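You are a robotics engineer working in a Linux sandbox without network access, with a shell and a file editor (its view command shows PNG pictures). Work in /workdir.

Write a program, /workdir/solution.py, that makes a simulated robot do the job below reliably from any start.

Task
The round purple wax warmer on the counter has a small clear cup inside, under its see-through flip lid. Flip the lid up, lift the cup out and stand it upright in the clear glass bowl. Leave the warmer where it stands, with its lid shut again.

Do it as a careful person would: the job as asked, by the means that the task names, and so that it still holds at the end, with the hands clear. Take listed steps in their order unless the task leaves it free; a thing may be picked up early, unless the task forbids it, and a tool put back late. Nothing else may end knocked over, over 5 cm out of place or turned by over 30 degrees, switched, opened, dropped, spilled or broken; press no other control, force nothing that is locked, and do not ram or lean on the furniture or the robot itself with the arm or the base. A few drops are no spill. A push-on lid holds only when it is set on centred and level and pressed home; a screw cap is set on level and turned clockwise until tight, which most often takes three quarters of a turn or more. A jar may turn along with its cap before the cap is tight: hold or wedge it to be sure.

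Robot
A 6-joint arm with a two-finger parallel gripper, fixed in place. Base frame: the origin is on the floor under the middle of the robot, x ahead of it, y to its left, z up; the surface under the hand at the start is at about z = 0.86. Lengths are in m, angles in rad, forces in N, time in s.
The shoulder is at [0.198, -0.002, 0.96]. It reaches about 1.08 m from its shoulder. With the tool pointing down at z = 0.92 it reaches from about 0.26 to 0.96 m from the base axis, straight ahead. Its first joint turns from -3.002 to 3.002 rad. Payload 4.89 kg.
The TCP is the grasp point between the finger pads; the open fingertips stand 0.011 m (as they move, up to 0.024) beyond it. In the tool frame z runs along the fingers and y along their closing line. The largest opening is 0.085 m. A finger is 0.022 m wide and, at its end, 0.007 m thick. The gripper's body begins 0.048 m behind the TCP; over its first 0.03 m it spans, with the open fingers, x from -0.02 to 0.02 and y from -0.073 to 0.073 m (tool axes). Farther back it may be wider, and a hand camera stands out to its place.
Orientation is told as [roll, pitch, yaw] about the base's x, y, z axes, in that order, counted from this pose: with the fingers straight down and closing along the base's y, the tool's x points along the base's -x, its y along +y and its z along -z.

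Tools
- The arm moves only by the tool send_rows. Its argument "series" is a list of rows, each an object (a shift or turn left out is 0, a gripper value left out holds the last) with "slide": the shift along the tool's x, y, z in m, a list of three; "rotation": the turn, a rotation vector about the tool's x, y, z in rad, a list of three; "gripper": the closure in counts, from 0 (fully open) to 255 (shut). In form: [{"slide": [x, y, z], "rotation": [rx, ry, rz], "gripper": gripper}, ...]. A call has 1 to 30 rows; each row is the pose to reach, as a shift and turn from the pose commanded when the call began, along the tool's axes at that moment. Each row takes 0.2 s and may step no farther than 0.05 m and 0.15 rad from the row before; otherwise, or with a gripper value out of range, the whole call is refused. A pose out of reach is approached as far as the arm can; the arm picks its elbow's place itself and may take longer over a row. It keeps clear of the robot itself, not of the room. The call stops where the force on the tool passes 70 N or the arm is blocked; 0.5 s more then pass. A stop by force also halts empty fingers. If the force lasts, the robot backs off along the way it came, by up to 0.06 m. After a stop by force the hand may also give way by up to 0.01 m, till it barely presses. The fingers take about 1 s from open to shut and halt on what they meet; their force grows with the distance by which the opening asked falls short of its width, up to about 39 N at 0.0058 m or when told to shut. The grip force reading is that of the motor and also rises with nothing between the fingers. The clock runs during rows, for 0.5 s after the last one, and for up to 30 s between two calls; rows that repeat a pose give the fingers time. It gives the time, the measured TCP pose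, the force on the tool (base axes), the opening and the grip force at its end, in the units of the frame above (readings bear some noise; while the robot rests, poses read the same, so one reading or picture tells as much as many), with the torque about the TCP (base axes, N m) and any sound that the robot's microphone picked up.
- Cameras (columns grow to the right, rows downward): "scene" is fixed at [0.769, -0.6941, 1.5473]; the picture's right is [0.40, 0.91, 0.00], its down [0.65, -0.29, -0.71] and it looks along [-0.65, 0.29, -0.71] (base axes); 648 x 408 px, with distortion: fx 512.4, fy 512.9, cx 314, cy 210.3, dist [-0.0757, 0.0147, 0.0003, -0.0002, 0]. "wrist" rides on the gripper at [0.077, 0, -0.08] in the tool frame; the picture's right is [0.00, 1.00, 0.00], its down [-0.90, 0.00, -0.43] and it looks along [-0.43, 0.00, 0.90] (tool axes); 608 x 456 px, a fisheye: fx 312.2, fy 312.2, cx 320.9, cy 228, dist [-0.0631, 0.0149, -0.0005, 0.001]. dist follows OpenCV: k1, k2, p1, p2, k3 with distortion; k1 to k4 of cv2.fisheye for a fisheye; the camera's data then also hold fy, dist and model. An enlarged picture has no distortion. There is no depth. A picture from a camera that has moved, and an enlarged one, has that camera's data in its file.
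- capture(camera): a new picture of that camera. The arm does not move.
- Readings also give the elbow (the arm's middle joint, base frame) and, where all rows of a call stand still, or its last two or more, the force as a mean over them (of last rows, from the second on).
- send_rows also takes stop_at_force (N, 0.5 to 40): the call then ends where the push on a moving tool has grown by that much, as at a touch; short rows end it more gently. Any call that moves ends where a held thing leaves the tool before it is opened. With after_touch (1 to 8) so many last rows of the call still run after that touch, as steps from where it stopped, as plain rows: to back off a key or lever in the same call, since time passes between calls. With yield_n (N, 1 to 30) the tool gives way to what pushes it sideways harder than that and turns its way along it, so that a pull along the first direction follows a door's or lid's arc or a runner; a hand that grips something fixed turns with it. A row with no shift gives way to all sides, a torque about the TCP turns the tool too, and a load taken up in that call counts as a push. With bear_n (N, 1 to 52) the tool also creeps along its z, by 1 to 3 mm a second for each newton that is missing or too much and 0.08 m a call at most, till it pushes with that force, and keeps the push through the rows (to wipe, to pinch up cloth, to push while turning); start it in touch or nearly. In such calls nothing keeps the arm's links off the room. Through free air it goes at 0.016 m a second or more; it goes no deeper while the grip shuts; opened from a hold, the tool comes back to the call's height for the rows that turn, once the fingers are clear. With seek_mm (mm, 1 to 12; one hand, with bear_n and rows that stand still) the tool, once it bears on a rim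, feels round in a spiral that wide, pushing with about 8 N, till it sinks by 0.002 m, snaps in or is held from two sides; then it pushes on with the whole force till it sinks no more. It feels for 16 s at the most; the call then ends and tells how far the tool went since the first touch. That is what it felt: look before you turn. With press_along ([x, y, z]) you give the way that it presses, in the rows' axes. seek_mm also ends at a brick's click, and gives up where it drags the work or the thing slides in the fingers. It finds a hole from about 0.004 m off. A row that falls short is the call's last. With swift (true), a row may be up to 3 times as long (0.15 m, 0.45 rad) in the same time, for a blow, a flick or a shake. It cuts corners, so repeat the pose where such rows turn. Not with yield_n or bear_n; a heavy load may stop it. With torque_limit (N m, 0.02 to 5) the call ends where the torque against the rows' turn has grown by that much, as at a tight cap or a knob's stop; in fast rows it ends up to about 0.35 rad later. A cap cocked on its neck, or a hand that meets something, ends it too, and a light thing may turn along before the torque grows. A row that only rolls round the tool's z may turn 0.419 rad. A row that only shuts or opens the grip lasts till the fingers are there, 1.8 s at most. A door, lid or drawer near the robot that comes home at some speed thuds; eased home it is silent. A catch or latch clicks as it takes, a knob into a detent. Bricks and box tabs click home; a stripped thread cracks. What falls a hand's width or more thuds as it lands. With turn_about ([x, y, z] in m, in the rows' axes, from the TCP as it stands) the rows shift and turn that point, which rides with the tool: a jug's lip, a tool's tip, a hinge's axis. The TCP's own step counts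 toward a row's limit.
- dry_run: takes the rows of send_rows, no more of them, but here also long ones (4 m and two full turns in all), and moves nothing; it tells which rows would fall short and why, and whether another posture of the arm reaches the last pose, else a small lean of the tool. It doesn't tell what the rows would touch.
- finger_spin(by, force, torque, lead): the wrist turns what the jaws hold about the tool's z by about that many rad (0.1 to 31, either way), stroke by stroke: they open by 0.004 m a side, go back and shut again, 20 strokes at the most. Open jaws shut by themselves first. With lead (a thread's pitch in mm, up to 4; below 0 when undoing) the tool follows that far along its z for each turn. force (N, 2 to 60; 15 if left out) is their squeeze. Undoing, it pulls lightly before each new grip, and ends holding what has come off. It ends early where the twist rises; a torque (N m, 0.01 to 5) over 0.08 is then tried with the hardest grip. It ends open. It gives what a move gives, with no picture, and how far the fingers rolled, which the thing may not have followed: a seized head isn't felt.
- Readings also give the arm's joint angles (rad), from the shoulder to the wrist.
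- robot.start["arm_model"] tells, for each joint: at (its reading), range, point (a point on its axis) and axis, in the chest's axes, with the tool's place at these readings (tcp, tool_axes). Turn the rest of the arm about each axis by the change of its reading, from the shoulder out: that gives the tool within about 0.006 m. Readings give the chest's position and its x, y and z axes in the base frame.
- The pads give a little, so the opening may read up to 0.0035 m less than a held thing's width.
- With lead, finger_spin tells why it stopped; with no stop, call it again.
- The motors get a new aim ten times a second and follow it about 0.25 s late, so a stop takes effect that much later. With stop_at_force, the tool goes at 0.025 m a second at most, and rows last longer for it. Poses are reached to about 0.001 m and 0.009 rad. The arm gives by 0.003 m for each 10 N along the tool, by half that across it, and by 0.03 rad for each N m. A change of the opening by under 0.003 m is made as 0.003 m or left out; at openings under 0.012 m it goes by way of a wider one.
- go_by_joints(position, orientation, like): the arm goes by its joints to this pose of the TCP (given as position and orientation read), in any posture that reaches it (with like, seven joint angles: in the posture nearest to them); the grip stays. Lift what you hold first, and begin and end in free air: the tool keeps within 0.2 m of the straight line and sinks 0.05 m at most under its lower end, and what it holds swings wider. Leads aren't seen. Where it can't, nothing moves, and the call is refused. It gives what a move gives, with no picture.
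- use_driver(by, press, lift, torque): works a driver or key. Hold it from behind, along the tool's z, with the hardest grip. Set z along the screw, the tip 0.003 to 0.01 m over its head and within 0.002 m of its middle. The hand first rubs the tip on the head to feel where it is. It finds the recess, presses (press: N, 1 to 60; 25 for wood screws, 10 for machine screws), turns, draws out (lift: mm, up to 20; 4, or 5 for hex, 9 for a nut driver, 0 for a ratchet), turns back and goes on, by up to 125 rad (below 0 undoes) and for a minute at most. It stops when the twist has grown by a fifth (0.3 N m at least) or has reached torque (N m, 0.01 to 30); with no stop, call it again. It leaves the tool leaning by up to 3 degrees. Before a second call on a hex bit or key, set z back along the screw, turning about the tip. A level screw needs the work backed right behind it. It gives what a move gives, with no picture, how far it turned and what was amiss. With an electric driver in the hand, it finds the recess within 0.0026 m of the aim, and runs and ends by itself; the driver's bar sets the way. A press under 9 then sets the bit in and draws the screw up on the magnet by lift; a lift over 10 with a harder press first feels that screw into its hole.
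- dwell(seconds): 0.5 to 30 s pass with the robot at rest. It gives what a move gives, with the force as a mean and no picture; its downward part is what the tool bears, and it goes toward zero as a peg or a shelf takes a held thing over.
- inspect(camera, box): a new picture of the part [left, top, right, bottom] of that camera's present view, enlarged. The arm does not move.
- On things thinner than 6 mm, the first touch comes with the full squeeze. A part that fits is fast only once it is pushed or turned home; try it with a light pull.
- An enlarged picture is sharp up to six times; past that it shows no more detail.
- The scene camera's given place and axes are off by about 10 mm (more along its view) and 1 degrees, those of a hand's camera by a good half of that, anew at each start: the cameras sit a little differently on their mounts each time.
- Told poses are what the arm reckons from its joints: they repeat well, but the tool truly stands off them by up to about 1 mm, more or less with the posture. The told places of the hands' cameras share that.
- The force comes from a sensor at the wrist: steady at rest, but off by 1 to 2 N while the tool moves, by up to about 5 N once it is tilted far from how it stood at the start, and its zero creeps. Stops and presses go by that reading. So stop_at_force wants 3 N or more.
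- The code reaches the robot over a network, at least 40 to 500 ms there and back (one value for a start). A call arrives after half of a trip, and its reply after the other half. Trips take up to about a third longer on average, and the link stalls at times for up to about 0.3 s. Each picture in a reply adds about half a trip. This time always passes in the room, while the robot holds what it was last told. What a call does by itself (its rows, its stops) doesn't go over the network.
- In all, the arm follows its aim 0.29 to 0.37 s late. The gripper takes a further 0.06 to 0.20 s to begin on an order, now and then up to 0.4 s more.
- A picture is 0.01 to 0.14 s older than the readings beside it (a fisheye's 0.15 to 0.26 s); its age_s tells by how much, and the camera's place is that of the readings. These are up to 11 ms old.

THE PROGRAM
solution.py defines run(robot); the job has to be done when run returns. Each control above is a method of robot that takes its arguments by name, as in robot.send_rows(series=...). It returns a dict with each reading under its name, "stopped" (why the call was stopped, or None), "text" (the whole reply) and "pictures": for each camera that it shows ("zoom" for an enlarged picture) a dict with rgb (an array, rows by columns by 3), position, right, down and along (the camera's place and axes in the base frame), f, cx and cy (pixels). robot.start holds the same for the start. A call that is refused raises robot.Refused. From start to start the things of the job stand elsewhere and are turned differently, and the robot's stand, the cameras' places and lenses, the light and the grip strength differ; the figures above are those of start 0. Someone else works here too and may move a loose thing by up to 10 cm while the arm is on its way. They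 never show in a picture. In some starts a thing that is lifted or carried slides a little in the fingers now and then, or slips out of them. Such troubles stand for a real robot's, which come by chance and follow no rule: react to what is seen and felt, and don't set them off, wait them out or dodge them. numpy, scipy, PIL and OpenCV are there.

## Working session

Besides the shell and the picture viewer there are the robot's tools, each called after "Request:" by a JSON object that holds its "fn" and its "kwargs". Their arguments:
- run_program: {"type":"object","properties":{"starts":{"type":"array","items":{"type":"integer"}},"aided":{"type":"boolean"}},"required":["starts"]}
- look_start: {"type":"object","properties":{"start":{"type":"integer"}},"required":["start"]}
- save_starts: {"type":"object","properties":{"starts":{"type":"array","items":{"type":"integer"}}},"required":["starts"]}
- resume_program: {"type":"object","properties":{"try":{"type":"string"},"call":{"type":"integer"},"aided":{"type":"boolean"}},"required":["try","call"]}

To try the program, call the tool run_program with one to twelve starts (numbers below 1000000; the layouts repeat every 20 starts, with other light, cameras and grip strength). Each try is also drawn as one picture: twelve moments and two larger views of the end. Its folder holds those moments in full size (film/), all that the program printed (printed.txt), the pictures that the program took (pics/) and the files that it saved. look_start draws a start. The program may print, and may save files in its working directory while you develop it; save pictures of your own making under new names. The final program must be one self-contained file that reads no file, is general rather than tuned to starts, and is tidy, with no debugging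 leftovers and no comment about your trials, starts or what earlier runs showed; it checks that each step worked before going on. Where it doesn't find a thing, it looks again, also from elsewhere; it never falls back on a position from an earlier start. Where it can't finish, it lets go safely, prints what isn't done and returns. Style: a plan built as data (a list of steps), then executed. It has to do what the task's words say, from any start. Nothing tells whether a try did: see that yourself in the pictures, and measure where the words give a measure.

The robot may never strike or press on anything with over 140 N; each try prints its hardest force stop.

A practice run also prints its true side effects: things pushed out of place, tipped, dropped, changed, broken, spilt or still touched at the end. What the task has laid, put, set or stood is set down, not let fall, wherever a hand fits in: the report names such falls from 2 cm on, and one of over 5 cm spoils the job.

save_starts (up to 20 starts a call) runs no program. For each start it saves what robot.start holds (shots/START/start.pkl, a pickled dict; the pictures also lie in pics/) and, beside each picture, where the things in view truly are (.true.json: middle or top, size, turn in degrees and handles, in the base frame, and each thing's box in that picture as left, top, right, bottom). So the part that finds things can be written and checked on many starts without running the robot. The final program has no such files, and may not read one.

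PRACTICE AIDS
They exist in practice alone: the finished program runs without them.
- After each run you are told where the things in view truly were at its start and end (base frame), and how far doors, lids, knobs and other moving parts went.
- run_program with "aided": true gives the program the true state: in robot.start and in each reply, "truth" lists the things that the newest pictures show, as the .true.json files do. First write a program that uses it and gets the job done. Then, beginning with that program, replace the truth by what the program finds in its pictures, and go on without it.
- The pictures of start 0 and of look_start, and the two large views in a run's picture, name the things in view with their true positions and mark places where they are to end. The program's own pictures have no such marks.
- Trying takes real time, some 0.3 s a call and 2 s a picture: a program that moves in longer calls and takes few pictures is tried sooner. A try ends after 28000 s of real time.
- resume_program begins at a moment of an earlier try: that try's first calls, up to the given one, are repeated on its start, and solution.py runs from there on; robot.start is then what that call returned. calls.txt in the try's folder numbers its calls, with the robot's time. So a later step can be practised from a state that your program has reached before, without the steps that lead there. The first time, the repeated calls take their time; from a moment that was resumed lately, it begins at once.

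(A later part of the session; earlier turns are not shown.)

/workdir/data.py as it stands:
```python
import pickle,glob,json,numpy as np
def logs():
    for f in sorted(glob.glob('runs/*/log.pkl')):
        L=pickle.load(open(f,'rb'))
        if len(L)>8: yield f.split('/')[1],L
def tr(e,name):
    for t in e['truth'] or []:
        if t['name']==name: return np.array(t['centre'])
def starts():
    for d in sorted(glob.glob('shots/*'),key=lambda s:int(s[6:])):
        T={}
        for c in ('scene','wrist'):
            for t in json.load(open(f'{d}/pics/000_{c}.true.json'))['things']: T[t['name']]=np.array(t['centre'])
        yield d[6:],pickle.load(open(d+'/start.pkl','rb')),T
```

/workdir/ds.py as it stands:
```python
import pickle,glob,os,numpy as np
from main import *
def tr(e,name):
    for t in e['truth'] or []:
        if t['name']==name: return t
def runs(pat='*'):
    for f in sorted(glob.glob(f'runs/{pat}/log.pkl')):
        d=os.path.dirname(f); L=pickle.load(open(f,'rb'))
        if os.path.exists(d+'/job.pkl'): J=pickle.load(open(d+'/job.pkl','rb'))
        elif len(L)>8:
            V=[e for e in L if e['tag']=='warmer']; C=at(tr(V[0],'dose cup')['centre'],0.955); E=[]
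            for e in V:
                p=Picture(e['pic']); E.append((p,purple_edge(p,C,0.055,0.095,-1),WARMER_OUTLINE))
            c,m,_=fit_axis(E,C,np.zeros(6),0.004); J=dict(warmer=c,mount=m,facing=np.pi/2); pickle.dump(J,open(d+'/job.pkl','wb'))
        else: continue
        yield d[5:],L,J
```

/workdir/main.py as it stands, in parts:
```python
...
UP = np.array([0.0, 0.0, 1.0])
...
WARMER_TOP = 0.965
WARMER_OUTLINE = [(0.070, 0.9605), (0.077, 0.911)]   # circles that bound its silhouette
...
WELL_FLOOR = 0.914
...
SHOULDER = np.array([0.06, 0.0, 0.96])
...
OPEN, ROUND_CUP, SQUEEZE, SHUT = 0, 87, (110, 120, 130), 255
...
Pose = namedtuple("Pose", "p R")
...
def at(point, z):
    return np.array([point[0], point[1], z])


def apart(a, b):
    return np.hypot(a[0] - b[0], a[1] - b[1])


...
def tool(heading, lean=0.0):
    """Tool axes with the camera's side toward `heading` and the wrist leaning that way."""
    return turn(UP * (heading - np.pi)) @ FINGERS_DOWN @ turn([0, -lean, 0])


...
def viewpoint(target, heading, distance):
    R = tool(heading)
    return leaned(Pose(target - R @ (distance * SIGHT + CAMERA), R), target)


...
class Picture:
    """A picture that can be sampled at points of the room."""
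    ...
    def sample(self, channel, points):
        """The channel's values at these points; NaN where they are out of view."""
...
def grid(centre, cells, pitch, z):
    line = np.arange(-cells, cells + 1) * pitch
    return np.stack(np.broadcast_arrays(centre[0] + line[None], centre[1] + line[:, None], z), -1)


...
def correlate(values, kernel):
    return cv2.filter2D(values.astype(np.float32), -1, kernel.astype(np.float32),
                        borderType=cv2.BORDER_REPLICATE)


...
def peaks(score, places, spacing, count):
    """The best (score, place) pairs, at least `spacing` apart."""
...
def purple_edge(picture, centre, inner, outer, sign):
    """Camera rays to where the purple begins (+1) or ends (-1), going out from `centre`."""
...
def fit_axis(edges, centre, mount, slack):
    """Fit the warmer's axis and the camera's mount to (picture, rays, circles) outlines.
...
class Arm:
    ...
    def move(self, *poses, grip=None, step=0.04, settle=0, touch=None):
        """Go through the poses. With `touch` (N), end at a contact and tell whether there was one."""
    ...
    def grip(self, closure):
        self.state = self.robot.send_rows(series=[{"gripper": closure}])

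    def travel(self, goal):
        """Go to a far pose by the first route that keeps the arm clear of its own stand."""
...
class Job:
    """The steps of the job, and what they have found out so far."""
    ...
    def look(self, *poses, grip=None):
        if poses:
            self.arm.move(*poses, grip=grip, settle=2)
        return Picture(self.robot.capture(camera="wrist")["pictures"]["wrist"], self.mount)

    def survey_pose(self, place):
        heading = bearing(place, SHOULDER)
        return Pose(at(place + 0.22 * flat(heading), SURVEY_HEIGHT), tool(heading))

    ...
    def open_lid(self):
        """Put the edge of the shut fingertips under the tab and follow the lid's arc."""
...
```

Request:
{"fn": "run_program", "kwargs": {"starts": [3], "aided": true}}

```text
start 3: the program ran to its end; ended at 41 s after 117 calls; force stops 0; side effects: none; picture: runs/016_start3/film.png
truly, at the start (base frame, m): dose cup middle [0.47, -0.77, 0.934], turned 0.0 degrees; glass blending bowl middle [0.293, -0.519, 0.885], turned 157.0 degrees; wax warmer lid middle [0.47, -0.769, 0.973], turned to -0.0 degrees (shut 0.0, open 105.0); tumbler middle [0.13, -0.54, 0.908], turned 180.0 degrees; makeup sponge middle [0.01, -0.52, 0.882]; makeup sponge middle [-0.04, -0.52, 0.882]; brush drying rack middle [-0.01, -0.7, 0.932], turned 180.0 degrees; powder brush middle [-0.17, -0.53, 0.867], turned -90.0 degrees; foundation brush middle [-0.17, -0.49, 0.866], turned -90.0 degrees; facial steamer switch middle [0.24, -0.711, 0.886], turned to -0.0 degrees (shut 0.0, open 44.0); facial steamer middle [0.235, -0.79, 0.977], turned -180.0 degrees; hair dryer middle [-0.258, -0.7, 0.978], turned 180.0 degrees; hair dryer stand middle [-0.27, -0.7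, 0.897], turned 180.0 degrees
truly, at the end (base frame, m): dose cup middle [0.47, -0.77, 0.934], turned 0.0 degrees; glass blending bowl middle [0.293, -0.519, 0.885], turned 157.0 degrees; wax warmer lid middle [0.47, -0.769, 0.973], turned to -0.0 degrees (shut 0.0, open 105.0); hair dryer middle [-0.258, -0.7, 0.978], turned 180.0 degrees; hair dryer stand middle [-0.27, -0.7, 0.897], turned 180.0 degrees; hair dryer cord middle [-0.243, -0.885, 0.874]; hair dryer plug middle [-0.47, -0.961, 1.03], turned -180.0 degrees; curling iron switch middle [-0.52, -0.793, 0.902], turned to -0.0 degrees (shut 0.0, open 44.0); brush drying rack middle [-0.01, -0.7, 0.932], turned 180.0 degrees; curling iron clamp middle [-0.52, -0.651, 0.905], turned to -0.0 degrees (shut 0.0, open 22.0); powder brush middle [-0.17, -0.53, 0.867], turned -90.0 degrees; curling iron middle [-0.52, -0.67, 0.88], turned 0.0 degrees; heat mat middle [-0.52, -0.66, 0.862], turned -180.0 degrees; foundation brush middle [-0.17, -0.49, 0.866], turned -90.0 degrees; curling iron cord middle [-0.536, -0.913, 0.902]; makeup sponge middle [-0.04, -0.52, 0.882]
truly, parts that move: wax warmer lid turns from 0 (shut) to 105 (open) degrees: -0 at the start, -0 to -0 on the way, -0 at the end; facial steamer switch turns from 0 (shut) to 44 (open) degrees: -0 at the start, -0 to -0 on the way, -0 at the end; towel warmer door turns from 0 (shut) to 110 (open) degrees: 0 at the start, 0 to 0 on the way, 0 at the end; wax warmer dial turns from 0 (shut) to 140 (open) degrees: 0 at the start, 0 to 0 on the way, 0 at the end; curling iron clamp turns from 0 (shut) to 22 (open) degrees: -0 at the start, -0 to -0 on the way, -0 at the end; curling iron switch turns from 0 (shut) to 44 (open) degrees: -0 at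 the start, -0 to -0 on the way, -0 at the end
(0.02, -0.45, 1.15) not reached [ 0.0372 -0.4444  1.1613]
(-0.03, -0.47, 1.17) not reached [-0.0129 -0.4781  1.1537]
(-0.05, -0.52, 1.12) not reached [-0.0145 -0.4803  1.1522]
(-0.08, -0.58, 1.1) not reached [-0.0509 -0.5684  1.1298]
(0.0, -0.44, 1.08) not reached [-0.0421 -0.5469  1.1208]
(-0.25, -0.73, 1.1) not reached [-0.25   -0.7355  1.1176]
[((0.08, -0.44, 1.15), [1, 1]), ((0.05, -0.44, 1.17), [1, 1]), ((-0.01, -0.48, 1.15), [1, 1]), ((-0.03, -0.56, 1.15), [0, 0]), ((0.1, -0.4, 1.17), [1, 1]), ((0.12, -0.42, 1.1), [1, 1]), ((0.2, -0.36, 1.17), [1, 1]), ((0.3, -0.25, 1.17), [0, 0]), ((0.42, -0.12, 1.1), [0, 0]), ((0.65, -0.1, 1.17), [0, 0]), ((0.65, -0.3, 1.12), [0, 0]), ((0.1, -0.65, 1.12), [0, 0]), ((0.05, -0.74, 1.16), [0, 0]), ((-0.1, -0.76, 1.14), [0, 0]), ((-0.16, -0.75, 1.12), [3, 0]), ((-0.19, -0.75, 1.11), [3, 0]), ((-0.23, -0.74, 1.12), [9, 3]), ((-0.25, -0.74, 1.13), [9, 3]), ((-0.27, -0.73, 1.12), [9, 3])]
```

```bash
cd /workdir && sed -n 14,34p runs/014_start20/calls.txt; python - <<'E'
from ds import *
for n,L,J in runs('01[234]*'):
    for e in [e for e in L if e['tag']=='set_cup_down'][-1:]:
        t=tr(e,'dose cup')
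        if t and (t['tilt'] or abs(t['yaw'])>1): print(n,((np.array(t['centre'])-e['p'])*1000).round(),t['tilt'],t['yaw'],e['opening'])
E
cat main.py > solution.py; cat >> solution.py <<'E'
def run(robot):
    j=Job(robot); a=j.arm; R=tool(np.pi/2); C=np.array([0.42,-0.67,0.965])
    def cup():
        for t in a.state['truth']:
            if t['name']=='dose cup': return t
    a.travel(j.survey_pose(C)); j.warmer=C; j.facing=np.pi/2; a.move(viewpoint(C,j.facing,0.2)); j.open_lid(); a.move(viewpoint(C,j.facing,0.29),grip=0); a.move(Pose(C+0.04*UP,R),grip=87)
    for h,tilt in ((0.01,0.1),(0.02,0.2),(0.03,0.1),(0.04,0.2),(0.05,0.1),(0.07,0.1),(0.07,0.25)):
        t=cup(); j.cup=at(t['centre'],WELL_FLOOR)
        if t['tilt']>5 or apart(j.cup,C)>0.008: break
        rim=j.cup+0.04*UP
        a.move(Pose(rim+0.03*UP,R),grip=87); a.move(Pose(rim-0.002*UP,R),touch=4)
        for g in SQUEEZE: a.grip(g)
        a.move(Pose(at(C,0.952+h),tool(np.pi/2,tilt)),step=0.015); a.grip(95); a.move(Pose(at(C,1.025),R),settle=3); print(h,tilt,(np.array(cup()['centre'])-C).round(3),cup()['tilt'])
    j.look(viewpoint(C,j.facing,0.14),grip=0)
E
```

```text
14 25.9 s send_rows
15 31.9 s send_rows
16 33.1 s send_rows
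17 36.0 s send_rows
18 36.1 s capture
19 38.2 s send_rows
20 38.3 s capture
21 40.0 s send_rows
22 40.2 s capture
23 41.5 s send_rows
24 43.6 s send_rows
25 44.8 s send_rows
26 46.5 s send_rows
27 47.6 s send_rows
28 49.6 s send_rows
29 53.6 s send_rows
30 55.1 s send_rows
31 55.2 s capture
32 57.0 s send_rows
33 57.1 s capture
34 61.3 s send_rows
013_start12 [  1.   1. -18.] 1 0.0 0.0477
013_start17 [ -1.  -0. -18.] 0 4.0 0.0471
013_start18 [  0.  -0. -17.] 3 11.0 0.0464
013_start19 [  1.  -1. -17.] 2 4.0 0.0471
013_start9 [  1.   2. -16.] 5 0.0 0.0471
014_start18 [  0.  -0. -18.] 1 12.0 0.0461
014_start25 [ -2.   1. -17.] 5 -3.0 0.0472
014_start29 [  4.  -2. -14.] 7 -4.0 0.0468
```

Request:
{"fn": "run_program", "kwargs": {"starts": [20], "aided": true}}

```text
start 20: the program ran to its end; ended at 49 s after 27 calls; force stops 0; side effects: wax warmer lid was changed; picture: runs/017_start20/film.png
truly, at the start (base frame, m): dose cup middle [0.42, -0.67, 0.934], turned 0.0 degrees; glass blending bowl middle [0.27, -0.4, 0.885], turned -169.0 degrees; wax warmer lid middle [0.42, -0.669, 0.973], turned to -0.0 degrees (shut 0.0, open 105.0); tumbler middle [0.08, -0.44, 0.908], turned 180.0 degrees; facial steamer middle [0.185, -0.69, 0.977], turned -180.0 degrees; facial steamer switch middle [0.19, -0.611, 0.886], turned to -0.0 degrees (shut 0.0, open 44.0); brush drying rack middle [-0.06, -0.6, 0.932], turned 180.0 degrees; makeup sponge middle [-0.04, -0.42, 0.882]; makeup sponge middle [-0.09, -0.42, 0.882]; wax puck middle [0.403, -0.495, 0.871], turned -173.0 degrees; wax warmer dial middle [0.42, -0.569, 0.888], turned to 0.0 degrees (shut 0.0, open 140.0); facial steamer plug middle [0.34, -0.861, 1.03], turned -180.0 degrees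; wax warmer middle [0.42, -0.664, 0.912], turned -180.0 degrees; facial steamer cord middle [0.281, -0.824, 0.887]; powder brush middle [-0.22, -0.43, 0.867], turned -90.0 degrees; wax puck middle [0.419, -0.448, 0.871], turned -173.0 degrees
truly, at the end (base frame, m): dose cup middle [0.42, -0.678, 0.934], turned -2.0 degrees; glass blending bowl middle [0.27, -0.4, 0.885], turned -169.0 degrees; wax warmer lid middle [0.42, -0.755, 1.032], turned to 101.9 degrees (shut 0.0, open 105.0); wax warmer middle [0.42, -0.664, 0.912], turned -180.0 degrees; wax warmer plug middle [0.41, -0.861, 1.03], turned -180.0 degrees; wax warmer cord middle [0.413, -0.822, 0.906]; towel warmer plug middle [0.48, -0.861, 1.03], turned -180.0 degrees; facial steamer plug middle [0.34, -0.861, 1.03], turned -180.0 degrees; wax warmer dial middle [0.42, -0.569, 0.888], turned to 0.0 degrees (shut 0.0, open 140.0); towel warmer cord middle [0.531, -0.825, 0.894]; facial steamer cord middle [0.281, -0.824, 0.887]; wax puck middle [0.403, -0.495, 0.871], turned -173.0 degrees; wax puck middle [0.454, -0.487, 0.871], turned -173.0 degrees; facial steamer middle [0.185, -0.69, 0.977], turned -180.0 degrees; wax puck dish middle [0.425, -0.47, 0.867], turned -173.0 degrees; facial steamer switch middle [0.19, -0.611, 0.886], turned to -0.0 degrees (shut 0.0, open 44.0)
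truly, parts that move: wax warmer lid turns from 0 (shut) to 105 (open) degrees: -0 at the start, -0 to 101.9 on the way, 101.9 at the end; facial steamer switch turns from 0 (shut) to 44 (open) degrees: -0 at the start, -0 to -0 on the way, -0 at the end; wax warmer dial turns from 0 (shut) to 140 (open) degrees: 0 at the start, 0 to 0 on the way, 0 at the end
0.01 0.1 [ 0.    -0.005 -0.031] 0
0.02 0.2 [ 0.    -0.008 -0.031] 0
```

```bash
cd /workdir && cat > w1.py <<'E'
from ds import *
import data
def discs(picture,near,reach):
    pitch = 0.006
    places = grid(near, round(reach / pitch), pitch, WARMER_TOP - 0.005)
    lit = (picture.sample(picture.light, places) - np.median(picture.light)) / 0.4 + 1
    purple = np.nan_to_num((picture.sample(picture.purple, places) / 0.08).clip(0, 1) * lit.clip(0, 1))
    r = np.linalg.norm(grid((0, 0), 20, pitch, 0), axis=-1)
    disc, surround = (r>0.048)&(r < 0.07), (r > 0.09) & (r < 0.12)
    score = correlate(purple, disc / disc.sum() - 0.7 * surround / surround.sum())
    return peaks(score, places, 0.15, 2)
v=[]
for n,s,T in data.starts():
    d=discs(Picture(s['pictures']['scene']),SHOULDER,1.0); v.append((d[0][0],d[1][0],apart(d[0][1],T['dose cup'])))
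v=np.array(v); print('scene',np.sort(v[:,0])[:4].round(2),np.sort(v[:,1])[-4:].round(2),v[:,2].max().round(3))
R={}
for n,L,J in runs('01[234]*'):
    if J['warmer'] is None: continue
    C=at(np.round(np.array(J['warmer'][:2])-[0.02,0.03],2)+[0.02,0.03],0.965)
    for e in L:
        if e['pic']['model']!='fisheye' or e['tag'] not in('find_warmer','measure_warmer','check_lid_open','check_lid_shut'): continue
        p=Picture(e['pic'],J['mount']); d=discs(p,C+[0.02,-0.03,0],0.25); r=[d[0][0],d[1][0],apart(d[0][1],C)]
        c=at(d[0][1],0.955); x,_,ag=fit_axis([(p,purple_edge(p,c,0.055,0.095,-1),WARMER_OUTLINE)],c,J['mount'],1e-5)
        R.setdefault(e['tag'],[]).append(r+[ag,apart(x,C),apart(x,J['warmer'])])
for k,v in R.items():
    v=np.array(v); print(k,len(v),'score',np.sort(v[:,0])[:3].round(2),'2nd',v[:,1].max().round(2),'coarse',v[:,2].max().round(3),'agree',np.sort(v[:,3])[:3].round(2),'err',np.sort(v[:,4])[-3:].round(4),'vs stored',np.sort(v[:,5])[-3:].round(4))
E
python w1.py
```

```text
scene [0.69 0.73 0.74 0.74] [0.41 0.44 0.44 0.46] 0.038
find_warmer 23 score [0.89 0.9  0.9 ] 2nd 0.18 coarse 0.021 agree [0.36 0.36 0.49] err [0.0038 0.0041 0.0057] vs stored [0.0033 0.0036 0.0047]
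measure_warmer 69 score [0.86 0.86 0.87] 2nd 0.14 coarse 0.007 agree [0.75 0.77 0.78] err [0.0019 0.0019 0.002 ] vs stored [0.0002 0.0003 0.0004]
check_lid_open 23 score [0.76 0.77 0.8 ] 2nd 0.67 coarse 0.004 agree [0.76 0.79 0.81] err [0.002  0.0021 0.0023] vs stored [0.0011 0.0011 0.0012]
check_lid_shut 22 score [0.9  0.93 0.94] 2nd 0.15 coarse 0.007 agree [0.81 0.81 0.81] err [0.0021 0.0021 0.0023] vs stored [0.0012 0.0013 0.0013]
```

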